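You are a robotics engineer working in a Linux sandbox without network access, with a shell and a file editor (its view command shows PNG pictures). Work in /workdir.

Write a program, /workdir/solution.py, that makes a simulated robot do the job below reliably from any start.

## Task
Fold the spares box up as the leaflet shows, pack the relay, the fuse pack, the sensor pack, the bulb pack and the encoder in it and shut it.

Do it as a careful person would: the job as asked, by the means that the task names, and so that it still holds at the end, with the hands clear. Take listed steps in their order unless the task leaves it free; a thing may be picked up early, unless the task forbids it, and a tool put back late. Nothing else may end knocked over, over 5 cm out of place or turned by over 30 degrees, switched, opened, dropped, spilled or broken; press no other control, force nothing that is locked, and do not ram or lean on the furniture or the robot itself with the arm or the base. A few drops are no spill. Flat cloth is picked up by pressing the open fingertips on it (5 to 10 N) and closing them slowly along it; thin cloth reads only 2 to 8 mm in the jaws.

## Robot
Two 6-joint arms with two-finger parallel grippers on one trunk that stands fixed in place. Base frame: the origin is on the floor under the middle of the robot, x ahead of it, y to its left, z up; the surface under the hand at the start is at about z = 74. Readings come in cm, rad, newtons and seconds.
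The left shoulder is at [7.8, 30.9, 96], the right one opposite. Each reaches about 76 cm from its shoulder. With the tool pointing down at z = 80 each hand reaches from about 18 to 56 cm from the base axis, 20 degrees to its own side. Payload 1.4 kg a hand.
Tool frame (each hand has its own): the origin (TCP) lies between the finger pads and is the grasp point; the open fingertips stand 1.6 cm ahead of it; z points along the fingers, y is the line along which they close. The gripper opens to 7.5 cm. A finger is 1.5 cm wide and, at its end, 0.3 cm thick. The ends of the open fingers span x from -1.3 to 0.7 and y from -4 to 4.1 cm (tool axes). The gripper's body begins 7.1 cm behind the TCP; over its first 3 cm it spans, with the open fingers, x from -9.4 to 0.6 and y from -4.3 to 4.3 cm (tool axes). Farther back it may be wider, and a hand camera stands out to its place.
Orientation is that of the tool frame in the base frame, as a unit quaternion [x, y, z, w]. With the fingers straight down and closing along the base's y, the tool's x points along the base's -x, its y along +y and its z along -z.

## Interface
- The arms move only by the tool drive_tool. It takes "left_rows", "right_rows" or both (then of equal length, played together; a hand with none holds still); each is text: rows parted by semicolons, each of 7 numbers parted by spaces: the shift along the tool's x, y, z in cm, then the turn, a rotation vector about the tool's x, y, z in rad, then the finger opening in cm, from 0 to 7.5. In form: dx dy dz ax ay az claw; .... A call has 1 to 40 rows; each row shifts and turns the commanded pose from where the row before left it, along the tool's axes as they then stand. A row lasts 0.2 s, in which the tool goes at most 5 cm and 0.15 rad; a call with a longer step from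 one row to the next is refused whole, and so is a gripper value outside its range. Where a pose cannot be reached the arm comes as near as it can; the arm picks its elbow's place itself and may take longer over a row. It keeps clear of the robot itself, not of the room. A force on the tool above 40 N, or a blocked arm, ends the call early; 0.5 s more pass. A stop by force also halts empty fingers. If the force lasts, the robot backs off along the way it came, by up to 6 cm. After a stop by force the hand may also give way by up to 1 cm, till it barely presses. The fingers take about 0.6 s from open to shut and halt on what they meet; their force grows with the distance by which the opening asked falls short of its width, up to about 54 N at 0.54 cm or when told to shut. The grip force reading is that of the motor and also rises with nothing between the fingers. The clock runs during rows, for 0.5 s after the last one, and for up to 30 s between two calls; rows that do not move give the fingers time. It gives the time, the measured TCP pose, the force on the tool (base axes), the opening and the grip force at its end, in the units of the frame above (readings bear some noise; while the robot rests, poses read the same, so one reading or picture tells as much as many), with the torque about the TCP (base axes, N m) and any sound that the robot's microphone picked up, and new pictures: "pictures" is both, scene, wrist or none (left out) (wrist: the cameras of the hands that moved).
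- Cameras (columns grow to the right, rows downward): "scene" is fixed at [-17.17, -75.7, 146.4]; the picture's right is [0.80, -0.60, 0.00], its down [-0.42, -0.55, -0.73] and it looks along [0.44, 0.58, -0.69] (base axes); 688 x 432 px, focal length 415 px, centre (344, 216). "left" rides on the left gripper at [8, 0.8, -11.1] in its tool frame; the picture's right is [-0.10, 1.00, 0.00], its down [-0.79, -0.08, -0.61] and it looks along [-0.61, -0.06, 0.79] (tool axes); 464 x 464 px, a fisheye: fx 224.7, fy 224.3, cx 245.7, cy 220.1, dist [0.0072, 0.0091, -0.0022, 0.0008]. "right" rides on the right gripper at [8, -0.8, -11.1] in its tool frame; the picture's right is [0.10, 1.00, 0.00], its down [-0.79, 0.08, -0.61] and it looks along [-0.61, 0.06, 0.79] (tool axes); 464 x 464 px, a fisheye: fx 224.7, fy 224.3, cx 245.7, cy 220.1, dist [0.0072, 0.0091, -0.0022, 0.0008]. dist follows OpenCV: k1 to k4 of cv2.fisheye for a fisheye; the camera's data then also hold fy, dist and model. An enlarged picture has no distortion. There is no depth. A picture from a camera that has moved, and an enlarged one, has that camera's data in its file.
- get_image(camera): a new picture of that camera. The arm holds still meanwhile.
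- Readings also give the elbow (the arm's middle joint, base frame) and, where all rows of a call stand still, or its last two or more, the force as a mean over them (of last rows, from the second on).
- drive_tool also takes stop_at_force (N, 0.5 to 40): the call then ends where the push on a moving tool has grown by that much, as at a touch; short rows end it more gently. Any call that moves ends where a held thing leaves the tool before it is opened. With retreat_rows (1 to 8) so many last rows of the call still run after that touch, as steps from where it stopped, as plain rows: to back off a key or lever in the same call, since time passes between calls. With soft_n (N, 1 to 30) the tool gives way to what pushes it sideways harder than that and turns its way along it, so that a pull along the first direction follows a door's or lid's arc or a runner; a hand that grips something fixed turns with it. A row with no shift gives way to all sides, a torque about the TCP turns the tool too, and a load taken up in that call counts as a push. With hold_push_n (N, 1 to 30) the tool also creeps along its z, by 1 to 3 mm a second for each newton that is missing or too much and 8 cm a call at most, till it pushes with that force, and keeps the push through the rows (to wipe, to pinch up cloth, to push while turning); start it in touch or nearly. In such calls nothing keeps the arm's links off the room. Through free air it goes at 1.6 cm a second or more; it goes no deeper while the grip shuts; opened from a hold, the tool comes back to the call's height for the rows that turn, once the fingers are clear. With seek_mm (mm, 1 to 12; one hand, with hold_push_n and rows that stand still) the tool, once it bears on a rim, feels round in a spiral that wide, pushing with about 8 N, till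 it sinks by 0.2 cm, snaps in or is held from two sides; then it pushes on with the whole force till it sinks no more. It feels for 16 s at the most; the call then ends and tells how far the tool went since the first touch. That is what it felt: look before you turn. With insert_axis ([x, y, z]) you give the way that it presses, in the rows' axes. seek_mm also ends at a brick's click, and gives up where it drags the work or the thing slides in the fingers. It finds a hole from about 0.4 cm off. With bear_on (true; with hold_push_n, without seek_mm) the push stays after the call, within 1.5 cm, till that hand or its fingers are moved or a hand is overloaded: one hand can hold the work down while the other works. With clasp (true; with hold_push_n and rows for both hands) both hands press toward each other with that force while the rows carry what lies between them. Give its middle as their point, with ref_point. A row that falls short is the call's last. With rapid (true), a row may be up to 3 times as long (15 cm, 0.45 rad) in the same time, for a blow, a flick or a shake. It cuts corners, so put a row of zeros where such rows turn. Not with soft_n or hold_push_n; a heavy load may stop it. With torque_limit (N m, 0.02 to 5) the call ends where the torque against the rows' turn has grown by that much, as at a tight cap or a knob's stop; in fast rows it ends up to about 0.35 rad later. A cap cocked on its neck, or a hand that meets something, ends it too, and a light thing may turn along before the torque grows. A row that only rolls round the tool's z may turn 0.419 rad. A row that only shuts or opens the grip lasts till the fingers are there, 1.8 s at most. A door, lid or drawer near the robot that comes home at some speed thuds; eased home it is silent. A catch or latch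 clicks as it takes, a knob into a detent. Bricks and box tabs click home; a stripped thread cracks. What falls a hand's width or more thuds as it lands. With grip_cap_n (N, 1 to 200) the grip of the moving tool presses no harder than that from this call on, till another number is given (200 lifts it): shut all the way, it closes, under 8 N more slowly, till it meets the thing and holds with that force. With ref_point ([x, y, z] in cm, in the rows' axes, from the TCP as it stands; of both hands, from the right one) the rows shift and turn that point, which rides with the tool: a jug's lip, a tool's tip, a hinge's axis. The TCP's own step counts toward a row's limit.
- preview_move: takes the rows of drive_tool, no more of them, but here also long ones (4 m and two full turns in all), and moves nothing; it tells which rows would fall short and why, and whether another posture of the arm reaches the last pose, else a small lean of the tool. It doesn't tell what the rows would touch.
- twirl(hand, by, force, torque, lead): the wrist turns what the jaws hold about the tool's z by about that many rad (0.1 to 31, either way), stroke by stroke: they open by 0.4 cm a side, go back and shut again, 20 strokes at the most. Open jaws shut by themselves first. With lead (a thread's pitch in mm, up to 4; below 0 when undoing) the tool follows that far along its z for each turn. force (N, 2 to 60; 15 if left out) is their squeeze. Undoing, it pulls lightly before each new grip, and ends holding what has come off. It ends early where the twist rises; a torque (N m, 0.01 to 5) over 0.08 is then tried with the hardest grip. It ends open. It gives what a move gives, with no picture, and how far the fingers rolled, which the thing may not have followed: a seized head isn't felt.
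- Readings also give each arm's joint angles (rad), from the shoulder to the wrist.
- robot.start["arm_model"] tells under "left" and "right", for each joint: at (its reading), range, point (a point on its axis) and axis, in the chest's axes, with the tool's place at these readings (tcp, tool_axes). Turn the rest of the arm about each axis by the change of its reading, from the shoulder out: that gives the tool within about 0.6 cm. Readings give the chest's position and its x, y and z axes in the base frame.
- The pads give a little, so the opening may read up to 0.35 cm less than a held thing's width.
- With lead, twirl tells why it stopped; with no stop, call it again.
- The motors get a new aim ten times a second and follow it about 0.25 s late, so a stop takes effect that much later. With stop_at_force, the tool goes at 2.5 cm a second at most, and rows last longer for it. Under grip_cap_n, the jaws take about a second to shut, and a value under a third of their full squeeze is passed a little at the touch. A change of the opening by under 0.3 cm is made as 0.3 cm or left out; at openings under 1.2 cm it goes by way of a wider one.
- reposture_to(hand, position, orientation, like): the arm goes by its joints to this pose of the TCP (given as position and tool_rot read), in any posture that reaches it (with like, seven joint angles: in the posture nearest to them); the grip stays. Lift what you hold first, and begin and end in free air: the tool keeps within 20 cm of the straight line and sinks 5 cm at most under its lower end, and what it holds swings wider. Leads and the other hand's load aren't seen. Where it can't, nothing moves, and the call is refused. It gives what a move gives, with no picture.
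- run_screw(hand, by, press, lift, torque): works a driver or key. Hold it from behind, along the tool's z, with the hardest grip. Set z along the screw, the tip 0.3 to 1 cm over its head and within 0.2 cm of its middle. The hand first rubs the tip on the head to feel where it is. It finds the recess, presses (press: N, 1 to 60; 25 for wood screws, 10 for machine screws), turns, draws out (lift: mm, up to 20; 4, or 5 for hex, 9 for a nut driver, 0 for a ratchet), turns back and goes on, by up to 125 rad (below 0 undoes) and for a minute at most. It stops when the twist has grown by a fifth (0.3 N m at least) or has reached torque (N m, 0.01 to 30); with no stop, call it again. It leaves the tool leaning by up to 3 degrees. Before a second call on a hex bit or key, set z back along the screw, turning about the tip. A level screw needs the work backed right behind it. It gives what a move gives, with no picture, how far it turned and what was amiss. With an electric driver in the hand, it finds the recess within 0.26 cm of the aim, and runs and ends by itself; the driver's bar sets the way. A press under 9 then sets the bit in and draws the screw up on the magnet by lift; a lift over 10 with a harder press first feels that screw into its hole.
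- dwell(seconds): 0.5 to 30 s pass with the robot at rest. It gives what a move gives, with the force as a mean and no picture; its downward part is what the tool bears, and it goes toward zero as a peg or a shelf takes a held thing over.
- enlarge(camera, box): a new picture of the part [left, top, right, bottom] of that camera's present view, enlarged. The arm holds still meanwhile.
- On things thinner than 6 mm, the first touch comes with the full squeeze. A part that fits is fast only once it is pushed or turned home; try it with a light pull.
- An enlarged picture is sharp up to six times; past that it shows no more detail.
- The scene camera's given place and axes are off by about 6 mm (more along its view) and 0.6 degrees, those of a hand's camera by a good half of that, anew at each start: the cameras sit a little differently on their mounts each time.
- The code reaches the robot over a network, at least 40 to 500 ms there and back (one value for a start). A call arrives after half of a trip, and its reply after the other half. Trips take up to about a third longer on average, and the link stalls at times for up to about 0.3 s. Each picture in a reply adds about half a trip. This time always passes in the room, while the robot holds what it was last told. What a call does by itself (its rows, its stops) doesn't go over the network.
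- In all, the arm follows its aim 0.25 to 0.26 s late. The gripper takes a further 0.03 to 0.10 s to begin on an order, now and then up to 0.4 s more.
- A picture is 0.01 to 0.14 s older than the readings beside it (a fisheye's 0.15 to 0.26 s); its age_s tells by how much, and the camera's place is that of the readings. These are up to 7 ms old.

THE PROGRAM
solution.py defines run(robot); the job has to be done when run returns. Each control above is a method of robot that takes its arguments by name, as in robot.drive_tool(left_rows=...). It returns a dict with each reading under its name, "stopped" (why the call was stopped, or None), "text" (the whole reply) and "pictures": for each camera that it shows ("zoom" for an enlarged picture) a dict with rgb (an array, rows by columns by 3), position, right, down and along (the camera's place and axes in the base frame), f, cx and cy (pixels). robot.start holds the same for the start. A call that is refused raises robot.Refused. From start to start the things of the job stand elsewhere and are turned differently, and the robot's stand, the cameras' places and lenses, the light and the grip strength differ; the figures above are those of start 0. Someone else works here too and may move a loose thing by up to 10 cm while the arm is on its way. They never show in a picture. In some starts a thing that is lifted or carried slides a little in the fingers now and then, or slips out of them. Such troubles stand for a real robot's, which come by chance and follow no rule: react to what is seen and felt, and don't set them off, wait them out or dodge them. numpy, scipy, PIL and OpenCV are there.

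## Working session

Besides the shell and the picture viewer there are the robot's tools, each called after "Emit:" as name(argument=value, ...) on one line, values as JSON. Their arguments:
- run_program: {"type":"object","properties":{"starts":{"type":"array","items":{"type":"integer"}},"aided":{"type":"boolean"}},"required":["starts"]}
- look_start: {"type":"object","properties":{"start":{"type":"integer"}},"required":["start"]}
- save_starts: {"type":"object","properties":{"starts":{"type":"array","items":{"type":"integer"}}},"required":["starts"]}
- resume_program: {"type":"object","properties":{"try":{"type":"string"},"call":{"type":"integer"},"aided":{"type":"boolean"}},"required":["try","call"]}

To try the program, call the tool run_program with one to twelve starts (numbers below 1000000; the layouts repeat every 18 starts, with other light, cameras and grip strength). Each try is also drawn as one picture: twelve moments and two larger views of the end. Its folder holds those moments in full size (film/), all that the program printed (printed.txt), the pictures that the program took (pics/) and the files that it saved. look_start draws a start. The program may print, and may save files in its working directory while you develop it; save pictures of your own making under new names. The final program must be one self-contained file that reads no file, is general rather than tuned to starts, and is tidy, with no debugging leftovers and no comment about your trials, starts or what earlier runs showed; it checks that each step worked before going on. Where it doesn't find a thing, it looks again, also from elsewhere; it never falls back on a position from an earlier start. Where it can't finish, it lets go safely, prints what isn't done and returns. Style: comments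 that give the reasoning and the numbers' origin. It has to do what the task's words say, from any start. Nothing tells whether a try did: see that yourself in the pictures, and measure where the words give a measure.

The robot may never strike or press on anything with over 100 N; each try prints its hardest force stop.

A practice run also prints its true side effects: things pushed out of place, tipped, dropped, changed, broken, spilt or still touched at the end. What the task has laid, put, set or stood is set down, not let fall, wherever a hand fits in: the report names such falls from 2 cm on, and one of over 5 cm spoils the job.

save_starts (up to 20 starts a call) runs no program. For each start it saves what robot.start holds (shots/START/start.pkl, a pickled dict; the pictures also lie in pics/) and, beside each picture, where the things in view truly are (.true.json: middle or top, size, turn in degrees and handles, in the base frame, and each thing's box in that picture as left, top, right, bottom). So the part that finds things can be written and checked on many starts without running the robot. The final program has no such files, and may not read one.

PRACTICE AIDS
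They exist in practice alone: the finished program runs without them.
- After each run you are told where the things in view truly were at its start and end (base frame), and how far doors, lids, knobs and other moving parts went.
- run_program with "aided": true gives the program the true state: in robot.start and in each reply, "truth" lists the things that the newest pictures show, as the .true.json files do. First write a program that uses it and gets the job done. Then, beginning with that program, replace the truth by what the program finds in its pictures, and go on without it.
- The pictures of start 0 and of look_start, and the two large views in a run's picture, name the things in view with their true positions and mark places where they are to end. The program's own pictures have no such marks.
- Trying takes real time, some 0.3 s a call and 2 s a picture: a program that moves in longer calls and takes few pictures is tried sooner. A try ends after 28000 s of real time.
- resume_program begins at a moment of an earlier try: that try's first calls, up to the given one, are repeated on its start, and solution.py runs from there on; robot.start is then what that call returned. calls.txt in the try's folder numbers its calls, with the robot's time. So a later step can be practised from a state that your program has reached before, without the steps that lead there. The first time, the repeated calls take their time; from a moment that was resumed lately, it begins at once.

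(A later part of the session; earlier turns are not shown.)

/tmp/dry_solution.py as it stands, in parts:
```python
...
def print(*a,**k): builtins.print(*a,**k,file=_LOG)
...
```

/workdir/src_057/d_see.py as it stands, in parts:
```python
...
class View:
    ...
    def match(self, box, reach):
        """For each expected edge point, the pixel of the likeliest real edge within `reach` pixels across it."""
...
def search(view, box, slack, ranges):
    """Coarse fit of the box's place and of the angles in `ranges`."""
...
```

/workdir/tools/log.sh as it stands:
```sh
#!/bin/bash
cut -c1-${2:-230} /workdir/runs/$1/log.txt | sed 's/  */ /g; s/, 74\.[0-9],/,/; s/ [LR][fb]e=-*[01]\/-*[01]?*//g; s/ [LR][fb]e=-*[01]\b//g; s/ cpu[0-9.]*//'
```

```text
truly, at the end (base frame, cm): spares box middle [42.1, -7.6, 74.1], turned 178.0 degrees; heat sink middle [45.1, 47.0, 75.5], turned -90.0 degrees; processor fan middle [45.1, 36.0, 74.7], turned -90.0 degrees; red memory module middle [55.4, 44.2, 76.4], turned -90.0 degrees; processor middle [56.1, 33.2, 76.0], turned -90.0 degrees; red memory module middle [59.4, 44.2, 76.4], turned -90.0 degrees; yellow power module middle [63.4, 44.2, 76.6], turned 0.0 degrees; parts holder middle [61.6, 41.0, 75.3], turned -90.0 degrees
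truly, parts that move: spares box right front ear turns from 90 (shut) to 0 (open) degrees: -0 at the start, -13 to 159 on the way, 89.6 at the end; spares box right side turns from 90 (shut) to 0 (open) degrees: 0 at the start, 0 to 140.8 on the way, 89.6 at the end; spares box inner wall turns from 90 (shut) to 0 (open) degrees: 0 at the start, -0.2 to 109.9 on the way, 97.3 at the end; spares box wall top turns from 90 (shut) to 0 (open) degrees: -0 at the start, -0 to 98.3 on the way, 81.8 at the end; spares box front wall turns from 90 (shut) to 0 (open) degrees: -0 at the start, -0.3 to 90.9 on the way, 89.5 at the end; spares box right back ear turns from 90 (shut) to 0 (open) degrees: 0 at the start, -13 to 149 on the way, 89.4 at the end; spares box left front ear turns from 90 (shut) to 0 (open) degrees: -0 at the start, -0 to 148.2 on the way, 90.9 at the end; spares box back wall turns from 90 (shut) to 0 (open) degrees: -0 at the start, -1.3 to 87.3 on the way, 87.3 at the end
ALL DONE 2

start 26: the program ran to its end; ended at 1643 s after 735 calls; force stops 9, the hardest at 41 N; side effects: none; picture: runs/057_start26/film.png
truly, at the start (base frame, cm): spares box middle [35.7, -8.8, 74.1], turned -158.0 degrees; relay middle [23.9, 14.4, 75.1], turned 60.0 degrees; spares box inside top [35.7, -9.0, 74.3], turned -158.0 degrees; fuse pack middle [25.3, 21.1, 74.9], turned 144.0 degrees; sensor pack middle [33.7, 18.4, 75.1], turned 169.0 degrees; bulb pack middle [64.8, 15.5, 75.0], turned 2.0 degrees; encoder middle [56.6, 14.1, 75.2], turned -169.0 degrees; spares box right side middle [24.5, -13.4, 74.1], turned to 0.0 degrees (shut 90.0, open 0.0); spares box front wall middle [31.7, 1.0, 74.1], turned to -0.0 degrees (shut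 90.0, open 0.0); spares box back wall middle [39.7, -18.6, 74.1], turned to -0.0 degrees (shut 90.0, open 0.0); spares box right front ear middle [20.5, -3.4, 74.1], turned to -0.0 degrees (shut 90.0, open 0.0); spares box wall top middle [30.6, 3.5, 74.1], turned to -0.0 degrees (shut 90.0, open 0.0); spares box right back ear middle [28.5, -23.1, 74.1], turned to 0.0 degrees (shut 90.0, open 0.0); spares box inner wall middle [29.6, 6.0, 74.1], turned to 0.0 degrees (shut 90.0, open 0.0); spares box left side middle [46.9, -4.3, 74.1], turned to 0.0 degrees (shut 90.0, open 0.0); spares box left front ear middle [42.8, 5.7, 74.1], turned to -0.0 degrees (shut 90.0, open 0.0)
truly, at the end (base frame, cm): spares box middle [36.1, -6.7, 74.1], turned -179.0 degrees; relay middle [40.8, -2.3, 75.4], turned -89.0 degrees; spares box inside top [36.1, -6.9, 74.3], turned -179.0 degrees; fuse pack middle [35.6, -10.8, 75.2], turned 74.0 degrees; sensor pack middle [31.1, -5.4, 75.4], turned 93.0 degrees; bulb pack middle [40.7, -10.9, 75.3], turned -89.0 degrees; encoder middle [35.8, -3.0, 75.5], turned 119.0 degrees; yellow power module middle [48.4, 39.2, 76.6], turned 0.0 degrees; blue graphics card middle [52.4, 39.2, 77.7], turned 180.0 degrees; parts holder middle [46.6, 36.0, 75.3], turned -90.0 degrees; test plate middle [41.6, 62.5, 75.5], turned -90.0 degrees; purple licence dongle middle [52.8, 28.2, 76.9], turned -90.0 degrees
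truly, parts that move: spares box right side turns from 90 (shut) to 0 (open) degrees: 0 at the start, 0 to 140 on the way, 89.6 at the end; spares box front wall turns from 90 (shut) to 0 (open) degrees: -0 at the start, -0.3 to 90.7 on the way, 89.4 at the end; spares box back wall turns from 90 (shut) to 0 (open) degrees: -0 at the start, -0.4 to 90.5 on the way, 90.5 at the end; spares box right front ear turns from 90 (shut) to 0 (open) degrees: -0 at the start, -11.5 to 154 on the way, 89.6 at the end; spares box wall top turns from 90 (shut) to 0 (open) degrees: -0 at the start, -0 to 97.4 on the way, 84 at the end; spares box right back ear turns from 90 (shut) to 0 (open) degrees: 0 at the start, -11.5 to 154.8 on the way, 93.5 at the end; spares box inner wall turns from 90 (shut) to 0 (open) degrees: 0 at the start, 0 to 106.6 on the way, 95.1 at the end; spares box left side turns from 90 (shut) to 0 (open) degrees: 0 at the start, 0 to 136.4 on the way, 89.4 at the end
ALL DONE 2

start 29: the program ran to its end; ended at 1757 s after 802 calls; force stops 0; side effects: none; picture: runs/057_start29/film.png
truly, at the start (base frame, cm): spares box middle [44.3, -16.5, 74.1], turned -178.0 degrees; relay middle [35.6, 18.9, 75.1], turned -123.0 degrees; spares box inside top [44.3, -16.7, 74.3], turned -178.0 degrees; fuse pack middle [35.2, 8.0, 74.9], turned 112.0 degrees; sensor pack middle [48.7, 11.9, 75.1], turned 52.0 degrees; bulb pack middle [68.8, 7.7, 75.0], turned -130.0 degrees; encoder middle [59.1, 11.5, 75.2], turned -174.0 degrees; spares box right side middle [32.2, -17.0, 74.1], turned to 0.0 degrees (shut 90.0, open 0.0); spares box right front ear middle [31.8, -6.3, 74.1], turned to -0.0 degrees (shut 90.0, open 0.0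); processor fan middle [40.1, 26.0, 74.7], turned -90.0 degrees; spares box front wall middle [43.8, -5.9, 74.1], turned to -0.0 degrees (shut 90.0, open 0.0); processor middle [51.1, 23.2, 76.0], turned -90.0 degrees; spares box right back ear middle [32.7, -27.5, 74.1], turned to 0.0 degrees (shut 90.0, open 0.0); spares box wall top middle [43.7, -3.2, 74.1], turned to -0.0 degrees (shut 90.0, open 0.0); spares box inner wall middle [43.6, -0.5, 74.1], turned to 0.0 degrees (shut 90.0, open 0.0); heat sink middle [40.1, 37.0, 75.5], turned -90.0 degrees
truly, at the end (base frame, cm): spares box middle [39.9, -7.2, 74.1], turned -167.0 degrees; relay middle [43.9, -2.1, 75.4], turned 103.0 degrees; spares box inside top [39.9, -7.3, 74.3], turned -167.0 degrees; fuse pack middle [39.3, -3.9, 75.2], turned 103.0 degrees; sensor pack middle [34.4, -6.3, 75.4], turned -78.0 degrees; bulb pack middle [41.1, -10.8, 75.3], turned -87.0 degrees; encoder middle [35.9, -13.0, 75.5], turned 110.0 degrees; heat sink middle [40.1, 37.0, 75.5], turned -90.0 degrees; red memory module middle [50.4, 34.2, 76.4], turned -90.0 degrees; processor fan middle [40.1, 26.0, 74.7], turned -90.0 degrees; red memory module middle [54.4, 34.2, 76.4], turned -90.0 degrees; test plate middle [51.6, 57.5, 75.5], turned -90.0 degrees; processor middle [51.1, 23.2, 76.0], turned -90.0 degrees; yellow power module middle [58.4, 34.2, 76.6], turned 0.0 degrees; parts holder middle [56.6, 31.0, 75.3], turned -90.0 degrees; blue graphics card middle [62.4, 34.2, 77.7], turned 180.0 degrees
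truly, parts that move: spares box right side turns from 90 (shut) to 0 (open) degrees: 0 at the start, 0 to 141.5 on the way, 89.5 at the end; spares box right front ear turns from 90 (shut) to 0 (open) degrees: -0 at the start, -14.5 to 163.2 on the way, 89.6 at the end; spares box front wall turns from 90 (shut) to 0 (open) degrees: -0 at the start, -0.2 to 90.9 on the way, 89.4 at the end; spares box right back ear turns from 90 (shut) to 0 (open) degrees: 0 at the start, -14.4 to 151.9 on the way, 91.2 at the end; spares box wall top turns from 90 (shut) to 0 (open) degrees: -0 at the start, -0 to 97.7 on the way, 83.1 at the end; spares box inner wall turns from 90 (shut) to 0 (open) degrees: 0 at the start, -0.1 to 110.5 on the way, 96 at the end; spares box back wall turns from 90 (shut) to 0 (open) degrees: -0 at the start, -1.8 to 90.5 on the way, 90.5 at the end; spares box left side turns from 90 (shut) to 0 (open) degrees: 0 at the start, 0 to 137.5 on the way, 88.8 at the end
ALL DONE 2

start 31: the program ran to its end; ended at 1200 s after 527 calls; force stops 1, the hardest at 40 N; side effects: none; picture: runs/057_start31/film.png
truly, at the start (base frame, cm): spares box middle [49.1, -21.6, 74.1], turned 160.0 degrees; relay middle [38.6, 15.0, 75.1], turned 178.0 degrees; spares box inside top [49.0, -21.8, 74.3], turned 160.0 degrees; fuse pack middle [35.0, 2.1, 74.9], turned -111.0 degrees; sensor pack middle [51.5, 8.0, 75.1], turned 10.0 degrees; bulb pack middle [67.1, -4.0, 75.0], turned 165.0 degrees; encoder middle [61.8, 8.0, 75.2], turned -76.0 degrees; spares box right side middle [37.7, -17.6, 74.1], turned to 0.0 degrees (shut 90.0, open 0.0); spares box right front ear middle [41.3, -7.5, 74.1], turned to -0.0 degrees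 (shut 90.0, open 0.0); spares box right back ear middle [34.2, -27.5, 74.1], turned to 0.0 degrees (shut 90.0, open 0.0); spares box front wall middle [52.6, -11.7, 74.1], turned to -0.0 degrees (shut 90.0, open 0.0); spares box back wall middle [45.5, -31.6, 74.1], turned to -0.0 degrees (shut 90.0, open 0.0); spares box wall top middle [53.6, -9.1, 74.1], turned to -0.0 degrees (shut 90.0, open 0.0); heat sink middle [40.1, 32.0, 75.5], turned -90.0 degrees; spares box inner wall middle [54.5, -6.6, 74.1], turned to 0.0 degrees (shut 90.0, open 0.0); spares box right lid wing middle [31.7, -37.6, 74.1], turned to 0.0 degrees (shut 90.0, open 0.0)
truly, at the end (base frame, cm): spares box middle [38.0, -17.7, 74.1], turned -144.0 degrees; relay middle [38.6, 15.0, 75.1], turned 178.0 degrees; spares box inside top [38.1, -17.9, 74.3], turned -144.0 degrees; fuse pack middle [32.7, 36.3, 74.9], turned 0.0 degrees; sensor pack middle [51.5, 8.0, 75.1], turned 10.0 degrees; bulb pack middle [67.1, -4.0, 75.0], turned 165.0 degrees; encoder middle [61.8, 8.0, 75.2], turned -76.0 degrees; heat sink middle [40.1, 32.0, 75.5], turned -90.0 degrees; red memory module middle [50.4, 29.2, 76.4], turned -90.0 degrees; spares box right lid wing middle [41.2, -41.2, 74.2], turned to 0.6 degrees (shut 90.0, open 0.0); processor fan middle [40.1, 21.0, 74.7], turned -90.0 degrees; spares box right back ear middle [36.6, -28.6, 77.0], turned to 85.7 degrees (shut 90.0, open 0.0); test plate middle [51.6, 52.5, 75.5], turned -90.0 degrees; red memory module middle [54.4, 29.2, 76.4], turned -90.0 degrees; spares box right side middle [29.8, -23.6, 76.5], turned to 79.6 degrees (shut 90.0, open 0.0); yellow power module middle [58.4, 29.2, 76.6], turned 0.0 degrees
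truly, parts that move: spares box right side turns from 90 (shut) to 0 (open) degrees: 0 at the start, 0 to 135.7 on the way, 79.6 at the end; spares box right front ear turns from 90 (shut) to 0 (open) degrees: -0 at the start, -2.7 to 170.4 on the way, 89 at the end; spares box right back ear turns from 90 (shut) to 0 (open) degrees: 0 at the start, -2.6 to 155.7 on the way, 85.7 at the end; spares box front wall turns from 90 (shut) to 0 (open) degrees: -0 at the start, -0.3 to 21.1 on the way, 7.4 at the end; spares box back wall turns from 90 (shut) to 0 (open) degrees: -0 at the start, -1.2 to 2.1 on the way, 0.1 at the end; spares box wall top turns from 90 (shut) to 0 (open) degrees: -0 at the start, -0 to 72.6 on the way, 34.4 at the end; spares box inner wall turns from 90 (shut) to 0 (open) degrees: 0 at the start, 0 to 17.4 on the way, 5.8 at the end; spares box right lid wing turns from 90 (shut) to 0 (open) degrees: 0 at the start, 0 to 0.7 on the way, 0.6 at the end
FAILED Failed('the front is not between the fingers')

start 32: the program ran to its end; ended at 1933 s after 853 calls; force stops 6, the hardest at 40 N; side effects: none; picture: runs/057_start32/film.png
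truly, at the start (base frame, cm): spares box middle [30.5, -26.2, 74.1], turned -179.0 degrees; relay middle [23.4, 3.8, 75.1], turned 63.0 degrees; spares box inside top [30.5, -26.3, 74.3], turned -179.0 degrees; fuse pack middle [39.7, -3.5, 74.9], turned 27.0 degrees; sensor pack middle [41.5, 4.8, 75.1], turned -90.0 degrees; bulb pack middle [47.6, -4.7, 75.0], turned 79.0 degrees; encoder middle [56.5, -11.5, 75.2], turned -170.0 degrees; processor fan middle [30.1, 16.0, 74.7], turned -90.0 degrees; processor middle [41.1, 13.2, 76.0], turned -90.0 degrees; spares box inner wall middle [30.1, -10.2, 74.1], turned to 0.0 degrees (shut 90.0, open 0.0); spares box front wall middle [30.2, -15.6, 74.1], turned to -0.0 degrees (shut 90.0, open 0.0); spares box wall top middle [30.2, -12.9, 74.1], turned to -0.0 degrees (shut 90.0, open 0.0); coin cell middle [47.1, 13.2, 76.0], turned -90.0 degrees; spares box right front ear middle [18.2, -15.7, 74.1], turned to -0.0 degrees (shut 90.0, open 0.0); red memory module middle [40.4, 24.2, 76.4], turned -90.0 degrees; heat sink middle [30.1, 27.0, 75.5], turned -90.0 degrees
truly, at the end (base frame, cm): spares box middle [36.9, -15.2, 74.1], turned -165.0 degrees; relay middle [23.4, 3.8, 75.1], turned 63.0 degrees; spares box inside top [37.0, -15.4, 74.3], turned -165.0 degrees; fuse pack middle [50.7, 4.5, 74.9], turned -135.0 degrees; sensor pack middle [33.0, 10.2, 75.1], turned -90.0 degrees; bulb pack middle [26.8, -47.0, 75.0], turned -88.0 degrees; encoder middle [27.0, -55.3, 75.2], turned -169.0 degrees; test plate middle [41.6, 47.5, 75.5], turned -90.0 degrees; heat sink middle [30.1, 27.0, 75.5], turned -90.0 degrees; spares box right lid wing middle [31.6, -38.3, 74.2], turned to 0.4 degrees (shut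 90.0, open 0.0); red memory module middle [40.4, 24.2, 76.4], turned -90.0 degrees; red memory module middle [44.4, 24.2, 76.4], turned -90.0 degrees; spares box lid flap middle [44.7, -44.4, 74.2], turned to 0.0 degrees (shut 90.0, open 0.0); spares box right back ear middle [31.8, -24.6, 77.0], turned to 90.6 degrees (shut 90.0, open 0.0); spares box lid middle [42.2, -35.1, 74.2], turned to -0.1 degrees (shut 90.0, open 0.0); processor fan middle [30.1, 16.0, 74.7], turned -90.0 degrees
truly, parts that move: spares box inner wall turns from 90 (shut) to 0 (open) degrees: 0 at the start, -8.4 to 125.5 on the way, 73.8 at the end; spares box front wall turns from 90 (shut) to 0 (open) degrees: -0 at the start, -0.9 to 91.1 on the way, 52.5 at the end; spares box wall top turns from 90 (shut) to 0 (open) degrees: -0 at the start, -0.1 to 61 on the way, 34.1 at the end; spares box right front ear turns from 90 (shut) to 0 (open) degrees: -0 at the start, -1.9 to 148.8 on the way, 86.8 at the end; spares box right side turns from 90 (shut) to 0 (open) degrees: -0 at the start, -0 to 135.3 on the way, 80.7 at the end; spares box left front ear turns from 90 (shut) to 0 (open) degrees: -0 at the start, -11.4 to 150.6 on the way, 89.6 at the end; spares box left side turns from 90 (shut) to 0 (open) degrees: 0 at the start, 0 to 140 on the way, 83.9 at the end; spares box back wall turns from 90 (shut) to 0 (open) degrees: -0 at the start, -0.9 to 0.5 on the way, 0.1 at the end
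FAILED Failed('the front wall springs open')

start 40: the program ran to its end; ended at 1354 s after 584 calls; force stops 2, the hardest at 40 N; side effects: none; picture: runs/057_start40/film.png
truly, at the start (base frame, cm): spares box middle [48.2, -28.6, 74.1], turned 163.0 degrees; relay middle [28.7, -5.5, 75.1], turned -143.0 degrees; spares box inside top [48.2, -28.7, 74.3], turned 163.0 degrees; fuse pack middle [43.2, 1.3, 74.9], turned -2.0 degrees; sensor pack middle [51.6, -0.4, 75.1], turned -1.0 degrees; bulb pack middle [60.1, -6.6, 75.0], turned -58.0 degrees; encoder middle [33.5, 5.2, 75.2], turned -160.0 degrees; spares box right side middle [36.7, -25.1, 74.1], turned to 0.0 degrees (shut 90.0, open 0.0); test plate middle [46.6, 47.5, 75.5], turned -90.0 degrees; spares box right front ear middle [39.8, -14.8, 74.1], turned to -0.0 degrees (shut 90.0, open 0.0); spares box right back ear middle [33.7, -35.2, 74.1], turned to 0.0 degrees (shut 90.0, open 0.0); heat sink middle [35.1, 27.0, 75.5], turned -90.0 degrees; red memory module middle [45.4, 24.2, 76.4], turned -90.0 degrees; red memory module middle [49.4, 24.2, 76.4], turned -90.0 degrees; spares box front wall middle [51.3, -18.4, 74.1], turned to -0.0 degrees (shut 90.0, open 0.0); spares box back wall middle [45.2, -38.7, 74.1], turned to -0.0 degrees (shut 90.0, open 0.0)
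truly, at the end (base frame, cm): spares box middle [37.7, -13.5, 74.1], turned -172.0 degrees; relay middle [27.8, 11.2, 75.1], turned 87.0 degrees; spares box inside top [37.7, -13.7, 74.3], turned -172.0 degrees; fuse pack middle [34.4, 64.0, 76.3], turned 43.0 degrees; sensor pack middle [51.6, -0.4, 75.1], turned -1.0 degrees; bulb pack middle [60.1, -6.6, 75.0], turned -58.0 degrees; encoder middle [41.2, 3.3, 75.2], turned -158.0 degrees; heat sink middle [35.1, 27.0, 75.5], turned -90.0 degrees; test plate middle [46.6, 47.5, 75.5], turned -90.0 degrees; spares box right lid wing middle [29.7, -35.8, 74.2], turned to 0.1 degrees (shut 90.0, open 0.0); red memory module middle [45.4, 24.2, 76.4], turned -90.0 degrees; spares box lid flap middle [41.9, -43.4, 74.2], turned to 0.0 degrees (shut 90.0, open 0.0); red memory module middle [49.4, 24.2, 76.4], turned -90.0 degrees; processor fan middle [35.1, 16.0, 74.7], turned -90.0 degrees; yellow power module middle [53.4, 24.2, 76.6], turned 0.0 degrees; spares box lid middle [40.6, -33.9, 74.2], turned to -0.2 degrees (shut 90.0, open 0.0)
truly, parts that move: spares box right side turns from 90 (shut) to 0 (open) degrees: 0 at the start, 0 to 135.1 on the way, 79.7 at the end; spares box right front ear turns from 90 (shut) to 0 (open) degrees: -0 at the start, -1.5 to 157.5 on the way, 93 at the end; spares box right back ear turns from 90 (shut) to 0 (open) degrees: 0 at the start, -1.5 to 150.1 on the way, 80.4 at the end; spares box front wall turns from 90 (shut) to 0 (open) degrees: -0 at the start, -0.2 to 28.8 on the way, 7.2 at the end; spares box back wall turns from 90 (shut) to 0 (open) degrees: -0 at the start, -1.3 to 0.8 on the way, 0.1 at the end; spares box wall top turns from 90 (shut) to 0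 (open) degrees: -0 at the start, -0 to 117.9 on the way, 69.4 at the end; spares box right lid wing turns from 90 (shut) to 0 (open) degrees: 0 at the start, 0 to 0.1 on the way, 0.1 at the end; spares box inner wall turns from 90 (shut) to 0 (open) degrees: 0 at the start, -0.3 to 17 on the way, 5.9 at the end
FAILED Failed('the front is not between the fingers')

start 59: the program ran to its end; ended at 1951 s after 846 calls; force stops 0; side effects: none; picture: runs/057_start59/film.png
truly, at the start (base frame, cm): spares box middle [37.7, -9.3, 74.1], turned -167.0 degrees; relay middle [53.0, -0.2, 75.1], turned -76.0 degrees; spares box inside top [37.8, -9.4, 74.3], turned -167.0 degrees; fuse pack middle [32.6, 15.1, 74.9], turned -113.0 degrees; sensor pack middle [20.3, 13.5, 75.1], turned 58.0 degrees; bulb pack middle [46.0, 16.3, 75.0], turned 172.0 degrees; encoder middle [55.0, 15.5, 75.2], turned 41.0 degrees; processor middle [36.1, 23.2, 76.0], turned -90.0 degrees; spares box right side middle [26.0, -12.0, 74.1], turned to 0.0 degrees (shut 90.0, open 0.0); spares box front wall middle [35.3, 1.0, 74.1], turned to -0.0 degrees (shut 90.0, open 0.0); coin cell middle [42.1, 23.2, 76.0], turned -90.0 degrees; spares box right front ear middle [23.5, -1.6, 74.1], turned to -0.0 degrees (shut 90.0, open 0.0); spares box wall top middle [34.7, 3.7, 74.1], turned to -0.0 degrees (shut 90.0, open 0.0); purple licence dongle middle [47.8, 23.2, 76.9], turned -90.0 degrees; spares box inner wall middle [34.1, 6.3, 74.1], turned to 0.0 degrees (shut 90.0, open 0.0); spares box back wall middle [40.1, -19.6, 74.1], turned to -0.0 degrees (shut 90.0, open 0.0)
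truly, at the end (base frame, cm): spares box middle [37.2, -6.0, 74.1], turned -171.0 degrees; relay middle [41.5, -1.6, 75.4], turned -80.0 degrees; spares box inside top [37.3, -6.2, 74.3], turned -171.0 degrees; fuse pack middle [31.9, -3.9, 75.2], turned -80.0 degrees; sensor pack middle [42.4, -9.2, 75.4], turned 98.0 degrees; bulb pack middle [37.8, -10.4, 75.3], turned -80.0 degrees; encoder middle [36.6, -2.5, 75.5], turned -127.0 degrees; red memory module middle [35.4, 34.2, 76.4], turned -90.0 degrees; red memory module middle [39.4, 34.2, 76.4], turned -90.0 degrees; yellow power module middle [43.4, 34.2, 76.6], turned 0.0 degrees; blue graphics card middle [47.4, 34.2, 77.7], turned -180.0 degrees; test plate middle [36.6, 57.5, 75.5], turned -90.0 degrees; parts holder middle [41.6, 31.0, 75.3], turned -90.0 degrees; processor middle [36.1, 23.2, 76.0], turned -90.0 degrees; coin cell middle [42.1, 23.2, 76.0], turned -90.0 degrees; purple licence dongle middle [47.8, 23.2, 76.9], turned -90.0 degrees
truly, parts that move: spares box right side turns from 90 (shut) to 0 (open) degrees: 0 at the start, 0 to 138.8 on the way, 89.6 at the end; spares box front wall turns from 90 (shut) to 0 (open) degrees: -0 at the start, -0.2 to 93.7 on the way, 89.4 at the end; spares box right front ear turns from 90 (shut) to 0 (open) degrees: -0 at the start, -8.9 to 151.8 on the way, 89.6 at the end; spares box wall top turns from 90 (shut) to 0 (open) degrees: -0 at the start, -0 to 98.9 on the way, 83.7 at the end; spares box inner wall turns from 90 (shut) to 0 (open) degrees: 0 at the start, -9.8 to 109.3 on the way, 95.4 at the end; spares box back wall turns from 90 (shut) to 0 (open) degrees: -0 at the start, -1.2 to 87.5 on the way, 87.5 at the end; spares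 box right back ear turns from 90 (shut) to 0 (open) degrees: 0 at the start, -8.8 to 157.8 on the way, 91.3 at the end; spares box left side turns from 90 (shut) to 0 (open) degrees: 0 at the start, 0 to 134.7 on the way, 88.9 at the end
ALL DONE 2

start 48: the program ran to its end; ended at 1086 s after 483 calls; force stops 2, the hardest at 40 N; side effects: none; picture: runs/057_start48/film.png
truly, at the start (base frame, cm): spares box middle [45.9, -13.4, 74.1], turned -152.0 degrees; relay middle [31.7, 14.6, 75.1], turned 59.0 degrees; spares box inside top [45.9, -13.5, 74.3], turned -152.0 degrees; fuse pack middle [55.7, 9.4, 74.9], turned 108.0 degrees; sensor pack middle [39.2, 16.7, 75.1], turned -53.0 degrees; bulb pack middle [48.6, 12.1, 75.0], turned 65.0 degrees; encoder middle [64.6, 7.3, 75.2], turned 46.0 degrees; spares box right front ear middle [30.2, -9.5, 74.1], turned to -0.0 degrees (shut 90.0, open 0.0); processor fan middle [40.1, 26.0, 74.7], turned -90.0 degrees; spares box inner wall middle [38.4, 0.8, 74.1], turned to 0.0 degrees (shut 90.0, open 0.0); spares box wall top middle [39.6, -1.6, 74.1], turned to -0.0 degrees (shut 90.0, open 0.0); spares box front wall middle [40.9, -4.0, 74.1], turned to -0.0 degrees (shut 90.0, open 0.0); spares box right side middle [35.2, -19.0, 74.1], turned to 0.0 degrees (shut 90.0, open 0.0); processor middle [51.1, 23.2, 76.0], turned -90.0 degrees; heat sink middle [40.1, 37.0, 75.5], turned -90.0 degrees; red memory module middle [50.4, 34.2, 76.4], turned -90.0 degrees
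truly, at the end (base frame, cm): spares box middle [37.4, -19.5, 74.2], turned -149.0 degrees; relay middle [31.7, 14.6, 75.1], turned 59.0 degrees; spares box inside top [37.5, -19.6, 74.3], turned -149.0 degrees; fuse pack middle [55.7, 9.4, 74.9], turned 108.0 degrees; sensor pack middle [39.2, 16.7, 75.1], turned -53.0 degrees; bulb pack middle [48.6, 12.1, 75.0], turned 65.0 degrees; encoder middle [64.6, 7.3, 75.2], turned 46.0 degrees; heat sink middle [40.1, 37.0, 75.5], turned -90.0 degrees; processor fan middle [40.1, 26.0, 74.7], turned -90.0 degrees; red memory module middle [50.4, 34.2, 76.4], turned -90.0 degrees; spares box right lid wing middle [38.9, -43.1, 74.2], turned to 0.2 degrees (shut 90.0, open 0.0); spares box right back ear middle [35.2, -30.3, 77.0], turned to 83.1 degrees (shut 90.0, open 0.0); red memory module middle [54.4, 34.2, 76.4], turned -90.0 degrees; spares box right side middle [28.8, -24.7, 76.5], turned to 78.1 degrees (shut 90.0, open 0.0); processor middle [51.1, 23.2, 76.0], turned -90.0 degrees; test plate middle [51.6, 57.5, 75.5], turned -90.0 degrees
truly, parts that move: spares box right front ear turns from 90 (shut) to 0 (open) degrees: -0 at the start, -2.3 to 153.9 on the way, 92 at the end; spares box inner wall turns from 90 (shut) to 0 (open) degrees: 0 at the start, -0.4 to 13.7 on the way, 2.5 at the end; spares box wall top turns from 90 (shut) to 0 (open) degrees: -0 at the start, -0 to 99.1 on the way, 53.1 at the end; spares box front wall turns from 90 (shut) to 0 (open) degrees: -0 at the start, -0.4 to 6.1 on the way, 2 at the end; spares box right side turns from 90 (shut) to 0 (open) degrees: 0 at the start, 0 to 135.5 on the way, 78.1 at the end; spares box right back ear turns from 90 (shut) to 0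 (open) degrees: 0 at the start, -2.2 to 150.7 on the way, 83.1 at the end; spares box right lid wing turns from 90 (shut) to 0 (open) degrees: 0 at the start, 0 to 0.2 on the way, 0.2 at the end; spares box back wall turns from 90 (shut) to 0 (open) degrees: -0 at the start, -1.2 to 0.4 on the way, -0 at the end
FAILED Failed('the front is not between the fingers')

start 63: the program ran to its end; ended at 1807 s after 807 calls; force stops 3, the hardest at 40 N; side effects: none; picture: runs/057_start63/film.png
truly, at the start (base frame, cm): spares box middle [45.8, -9.4, 74.1], turned 157.0 degrees; relay middle [65.9, 4.5, 75.1], turned -47.0 degrees; spares box inside top [45.7, -9.6, 74.3], turned 157.0 degrees; fuse pack middle [39.6, 20.5, 74.9], turned 161.0 degrees; sensor pack middle [52.5, 16.9, 75.1], turned -106.0 degrees; bulb pack middle [61.1, 20.3, 75.0], turned -158.0 degrees; encoder middle [76.1, 13.2, 75.2], turned -155.0 degrees; heat sink middle [40.1, 42.0, 75.5], turned -90.0 degrees; spares box right back ear middle [30.6, -14.4, 74.1], turned to 0.0 degrees (shut 90.0, open 0.0); spares box right side middle [34.6, -4.7, 74.1], turned to 0.0 degrees (shut 90.0, open 0.0); spares box right lid wing middle [27.4, -24.4, 74.1], turned to 0.0 degrees (shut 90.0, open 0.0); processor fan middle [40.1, 31.0, 74.7], turned -90.0 degrees; spares box back wall middle [41.6, -19.2, 74.1], turned to -0.0 degrees (shut 90.0, open 0.0); spares box right front ear middle [38.8, 5.2, 74.1], turned to -0.0 degrees (shut 90.0, open 0.0); red memory module middle [50.4, 39.2, 76.4], turned -90.0 degrees; spares box lid middle [37.7, -28.4, 74.1], turned to 0.0 degrees (shut 90.0, open 0.0)
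truly, at the end (base frame, cm): spares box middle [39.9, -5.0, 74.1], turned -168.0 degrees; relay middle [36.3, -10.9, 75.4], turned -78.0 degrees; spares box inside top [39.9, -5.1, 74.3], turned -168.0 degrees; fuse pack middle [39.0, -2.4, 75.2], turned 106.0 degrees; sensor pack middle [34.7, -4.1, 75.4], turned -78.0 degrees; bulb pack middle [43.3, -0.7, 75.3], turned 103.0 degrees; encoder middle [41.0, -10.2, 75.5], turned 140.0 degrees; red memory module middle [54.4, 39.2, 76.4], turned -90.0 degrees; processor middle [51.1, 28.2, 76.0], turned -90.0 degrees; yellow power module middle [58.4, 39.2, 76.6], turned 0.0 degrees; parts holder middle [56.6, 36.0, 75.3], turned -90.0 degrees; test plate middle [51.6, 62.5, 75.5], turned -90.0 degrees; blue graphics card middle [62.4, 39.2, 77.7], turned 180.0 degrees; coin cell middle [57.1, 28.2, 76.0], turned -90.0 degrees
truly, parts that move: spares box right back ear turns from 90 (shut) to 0 (open) degrees: 0 at the start, -0.4 to 147.1 on the way, 89.4 at the end; spares box right side turns from 90 (shut) to 0 (open) degrees: 0 at the start, 0 to 134.3 on the way, 89.6 at the end; spares box right lid wing turns from 90 (shut) to 0 (open) degrees: 0 at the start, 0 to 147.7 on the way, 87.9 at the end; spares box back wall turns from 90 (shut) to 0 (open) degrees: -0 at the start, -2 to 87.3 on the way, 87.3 at the end; spares box right front ear turns from 90 (shut) to 0 (open) degrees: -0 at the start, -0.4 to 154.4 on the way, 89.6 at the end; spares box lid turns from 90 (shut) to 0 (open) degrees: 0 at the start, -0.8 to 92.8 on the way, 91.7 at the end; spares box lid flap turns from 90 (shut) to 0 (open) degrees: 0 at the start, 0 to 132.7 on the way, 87.8 at the end; spares box left lid wing turns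 from 90 (shut) to 0 (open) degrees: 0 at the start, 0 to 150.5 on the way, 89.3 at the end
ALL DONE 2
```

```bash
cd /workdir; for s in 51 42 36 20 26 29 31 32 40 59 48 63; do echo "== $s: $(grep -E 'FORCED' runs/057_start$s/log.txt | head -1) hoists $(grep -c "^('Hoist" runs/057_start$s/log.txt) | $(grep -E 'FAILED' runs/057_start$s/log.txt | sed 's/   FAILED //' | uniq -c | tr -s ' ' | tr '\n' ';')"; done
```

```text
== 51: FORCED {'top': (38, 100)} hoists 1 |  1 the right wing does not stay up; 1 a finger has landed on the sensor pack;
== 42:  hoists 0 | 
== 36: FORCED {'top': (38, 100)} hoists 1 |  1 the left hand was stopped at the left front ear; 1 the front is not between the fingers; 1 the front wall springs open; 1 the left hand was stopped at the front; 2 the right wing does not stay up;
== 20:  hoists 0 |  1 the top does not stay up; 1 the left wing does not stay up; 5 the box or an item has been moved; 1 the right wing does not stay up;
== 26:  hoists 0 |  1 the box or an item has been moved; 3 the right wing does not stay up;
== 29:  hoists 0 |  1 the right side does not stay up; 1 the left hand was stopped at the front; 1 the box or an item has been moved; 1 the inner wall does not go down;
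== 31: FORCED {'top': (38, 100)} hoists 7 |  3 the front is not between the fingers; 1 the front wall does not come up; 1 the front is not between the fingers; 1 the left hand was stopped at the front; 2 the front is not between the fingers;
== 32:  hoists 1 |  1 the right front ear does not stay in; 8 the front wall springs open;
== 40: FORCED {'top': (50, 135)} hoists 8 |  1 the front is not between the fingers; 1 the front wall does not stay up; 1 the left hand was stopped at the front; 1 the front wall does not stay up; 1 the front is not between the fingers; 1 the left hand was stopped at the front; 2 the front is not between the fingers;
== 59: FORCED {'top': (38, 100)} hoists 5 |  4 the front is not between the fingers; 1 the right wing does not stay up;
== 48: FORCED {'top': (38, 100)} hoists 8 |  3 the front is not between the fingers; 1 the front wall does not stay up; 4 the front is not between the fingers;
== 63:  hoists 0 |  1 the front wall springs open;
```

```bash
cd /workdir; cat > /tmp/ho.py <<'E'
import re,glob,sys
for f in sorted(glob.glob('/workdir/runs/%s_start*/log.txt'%sys.argv[1])):
    L=open(f).read().split('\n');n=0
    g=lambda s:' '.join(re.findall(r'(?:front|top|inner)=[-\d]+/[-\d]+',s))
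    for i,l in enumerate(L):
        if l.startswith("('Hoist"):
            n+=1
            if n>3: continue
            k=next((k for k in range(i+1,len(L)) if 'FAILED' in L[k] or L[k].startswith(("('Roll","  plan"))),len(L)-1)
            print(f.split('/')[-2],re.sub(r"[' ]|18.0|2.2|Hold|cost.*|np.int64",'',l))
            for x in L[i+1:k+2]:
                if 'look[' in x: print('      look',re.search(r'(ok|BAD) d (\[.*?\])',x)[0],g(x))
                elif re.match(r' +(gripped|swung|FAILED|goal)',x) or 'STOP' in x: print('     ',re.sub(' +',' ',x)[:130])
E
python /tmp/ho.py 057
```

```text
057_start31 (Hoist,-2,left,1,0)(,rightside,right,3,-1,-12,,,(0),11)
      look ok d [ 0.01 -0.05  0.01] top=28/35 inner=16/5
      look ok d [ 0.25  0.53 -0.04] top=26/35 inner=14/5
       FAILED the front is not between the fingers
      look ok d [-0.09  0.43  0.12] front=3/1 top=24/35 inner=24/6
057_start31 (Hoist,0,left,-1,15)(,rightside,right,3,-1,-12,,,(0),11)
      look ok d [ 0.3   0.16 -0.09] front=3/1 top=24/35 inner=24/6
      look ok d [0.51 0.03 0.03] top=22/35 inner=21/6
       FAILED the front is not between the fingers
      look ok d [-0.12  0.2   0.06] front=2/0 top=24/35 inner=24/6
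057_start31 (Hoist,0,left,1,0)(,rightside,right,0,-1,-24,,,(0),11)
      look ok d [ 0.3   0.19 -0.1 ] top=24/35 inner=23/6
      look ok d [0.76 0.02 0.03] top=21/35 inner=21/6
       FAILED the front is not between the fingers
      look ok d [-0.08  0.6  -0.01] front=2/-0 top=17/24 inner=16/3
057_start32 (Hoist,0,left,1,-30)(,rightside,right,3,1,-24,,,(0),11)
      look ok d [ 0.41  0.02 -0.09] top=22/8 inner=18/30
      look ok d [-0.2  -0.33 -0.03] top=21/8 inner=17/30
       gripped: in [7.9 0.39 2.96] out [8.02 0.39 2.81] tilt -51.7 op 0.19 g59 F [-7 12 11]
       goal 36 at 24 lag 1.4 off [ 0.19 -0.88 -1.05] fw 1.6 op 0.2 g59
       goal 60 at 51 lag 1.2 off [ 0.17 -1.25 -0.26] fw 3.1 op 0.2 g58
       goal 87 at 87 lag -1.6 off [0.4 1.51 1.66] fw 1.2 op 0.2 g59
       goal 90 at 90 lag -1.3 off [0.28 1.25 1.7 ] fw -0.3 op 0.2 g59
       swung: in [-1.22 0.28 9.78] out [-1.03 0.27 9.76] tilt -5.7 op 0.19 g59 F [-5 11 4]
      look ok d [-0.89  1.72  0.05] front=43/44 top=12/11 inner=12/10
057_start36 (Hoist,-2,left,1,0)(,rightside,right,3,-1,-12,,,(0),11)
      look ok d [ 0.03  0.01 -0.04] top=21/30 inner=18/4
      look ok d [ 0.56  0.48 -0.08] top=19/30 inner=16/4
       FAILED the front is not between the fingers
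      look ok d [-0.12 -0.49  0.01] top=15/23 inner=15/2
057_start40 (Hoist,2,left,1,0)(,rightside,right,0,-1,-24,,,(0),11)
      look ok d [ 0.11  0.08 -0.02] top=38/69 inner=40/6
      look ok d [ 0.25  0.39 -0.04] top=37/69 inner=39/6
       FAILED the front is not between the fingers
      look ok d [-0.12 -0.64  0.14] front=1/-0 top=45/69 inner=35/6
057_start40 (Hoist,0,left,1,-15)(,rightside,right,3,-1,-12,,,(0),11)
      look ok d [ 0.12  0.28 -0.07] front=2/-0 top=45/69 inner=36/6
      look ok d [ 0.61 -0.28  0.  ] front=1/0 top=45/69 inner=36/6
       gripped: in [5.89 0.87 4.71] out [6.05 0.87 4.69] tilt -8.9 op 0.16 g60 F [-6 7 12]
       goal 39 at 30 lag 1.0 off [ 0.6 -0.73 -0.67] fw 1.2 op 0.2 g60
       goal 66 at 45 lag 1.7 off [ 0.29 -1.38 -1.12] fw 3.2 op 0.2 g60
       goal 81 at 66 lag 1.2 off [ 0.15 -1.08 -1.12] fw 4.7 op 0.2 g60
       goal 90 at 90 lag -2.7 off [-0.5 2.66 0.25] fw 1.5 op 0.0 g42
       swung: in [-5.33 -1.42 9.44] out [-5.33 -1.42 9.44] tilt -14.0 op 0.00 g42 F [0 1 0]
       [425] STOP stopped in row 1 (left hand): the held thing left the tool; the commanded pose is now the measured one ([0.1, 1.4, -0.
      look ok d [-0.   -1.67  0.07] front=13/12 top=34/56 inner=31/4
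       FAILED the front wall does not stay up
      look ok d [-0.01  0.02 -0.03] front=14/12 top=33/56 inner=30/4
057_start40 (Hoist,-2,left,1,-15)(,leftside,right,3,-1,24,,,(0),11)
      look ok d [ 0.01  0.16 -0.01] front=13/12 top=33/56 inner=30/4
      look ok d [-0.05 -0.29 -0.03] front=13/12 top=34/56 inner=31/4
       gripped: in [6.07 0.72 4.75] out [6.23 0.72 4.71] tilt -12.8 op 0.16 g60 F [-7 6 7]
       goal 51 at 39 lag 1.3 off [ 0.72 -1.13 -0.63] fw 1.5 op 0.2 g60
       goal 75 at 57 lag 1.6 off [ 0.59 -1.5 -0.65] fw 3.5 op 0.2 g60
       FAILED the left hand was stopped at the front
      look ok d [-0.36  0.59  0.09] front=11/13 top=42/69 inner=39/5
057_start48 (Hoist,2,left,1,0)(,rightside,right,0,-1,-24,,,(0),11)
      look ok d [ 0.38  0.03 -0.05] top=40/57 inner=24/3
      look ok d [ 0.62 -0.43  0.01] top=41/57 inner=25/3
       FAILED the front is not between the fingers
      look ok d [-0.08  0.04  0.11] front=3/1 top=35/57 inner=31/3
057_start48 (Hoist,-2,left,1,-15)(,rightside,right,3,1,-24,,,(0),11)
      look ok d [ 0.24 -0.   -0.16] front=2/1 top=35/57 inner=31/3
      look ok d [-0.07  0.02 -0.07] front=1/1 top=34/57 inner=30/3
       FAILED the front is not between the fingers
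      look ok d [0.24 0.1  0.23] front=1/-0 top=36/57 inner=29/3
057_start48 (Hoist,0,left,-1,15)(,rightside,right,3,-1,-12,,,(0),11)
      look ok d [ 0.06  0.09 -0.1 ] front=2/-0 top=36/57 inner=29/3
      look ok d [0.71 0.03 0.08] top=35/57 inner=28/3
       FAILED the front is not between the fingers
      look ok d [-0.28 -0.17 -0.06] front=3/-0 top=33/57 inner=30/3
057_start51 (Hoist,0,left,1,-15)(,leftside,right,3,1,12,,,(0),11)
      look ok d [-0.11  0.05 -0.03] top=24/30 inner=17/8
      look ok d [0.07 0.7  0.05] top=22/30 inner=16/8
       gripped: in [7.52 0.27 2.84] out [7.64 0.27 2.69] tilt -50.7 op 0.19 g57 F [-7 11 11]
       goal 36 at 27 lag 1.1 off [ 0.56 -0.5 -1.04] fw 1.4 op 0.2 g57
       goal 63 at 48 lag 1.5 off [ 0.65 -1.22 -0.98] fw 3.2 op 0.2 g57
       goal 84 at 72 lag 1.3 off [ 0.71 -1.25 -0.11] fw 4.7 op 0.2 g57
       goal 90 at 90 lag -0.8 off [0.65 0.83 0.98] fw 3.7 op 0.3 g57
       swung: in [-3.16 0.44 9.48] out [-2.85 0.44 9.44] tilt -9.1 op 0.31 g57 F [-5 7 2]
      look ok d [ 0.13  1.43 -0.03] front=33/29 top=16/30 inner=19/8
057_start59 (Hoist,2,left,1,0)(,leftside,right,3,-1,24,,,(0),11)
      look ok d [-0.32  0.09  0.14] top=36/53 inner=27/6
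      look ok d [-0.34 -0.65 -0.  ] top=37/53 inner=28/6
       FAILED the front is not between the fingers
      look ok d [ 0.07  0.5  -0.1 ] top=33/53 inner=30/6
057_start59 (Hoist,0,left,1,-15)(,leftside,right,3,-1,24,,,(0),11)
      look ok d [-0.35  0.18  0.07] top=34/53 inner=30/6
      look ok d [-0.18 -0.65  0.04] top=35/53 inner=32/6
       FAILED the front is not between the fingers
      look ok d [-0.1   0.46 -0.14] top=27/42 inner=25/3
057_start59 (Hoist,-2,left,1,0)(,leftside,right,3,-1,24,,,(0),11)
      look ok d [-0.32  0.19  0.11] top=27/42 inner=25/3
      look ok d [-0.11 -0.12 -0.03] top=25/42 inner=22/3
       FAILED the front is not between the fingers
      look ok d [-0.07 -0.06 -0.07] top=27/42 inner=24/3
```

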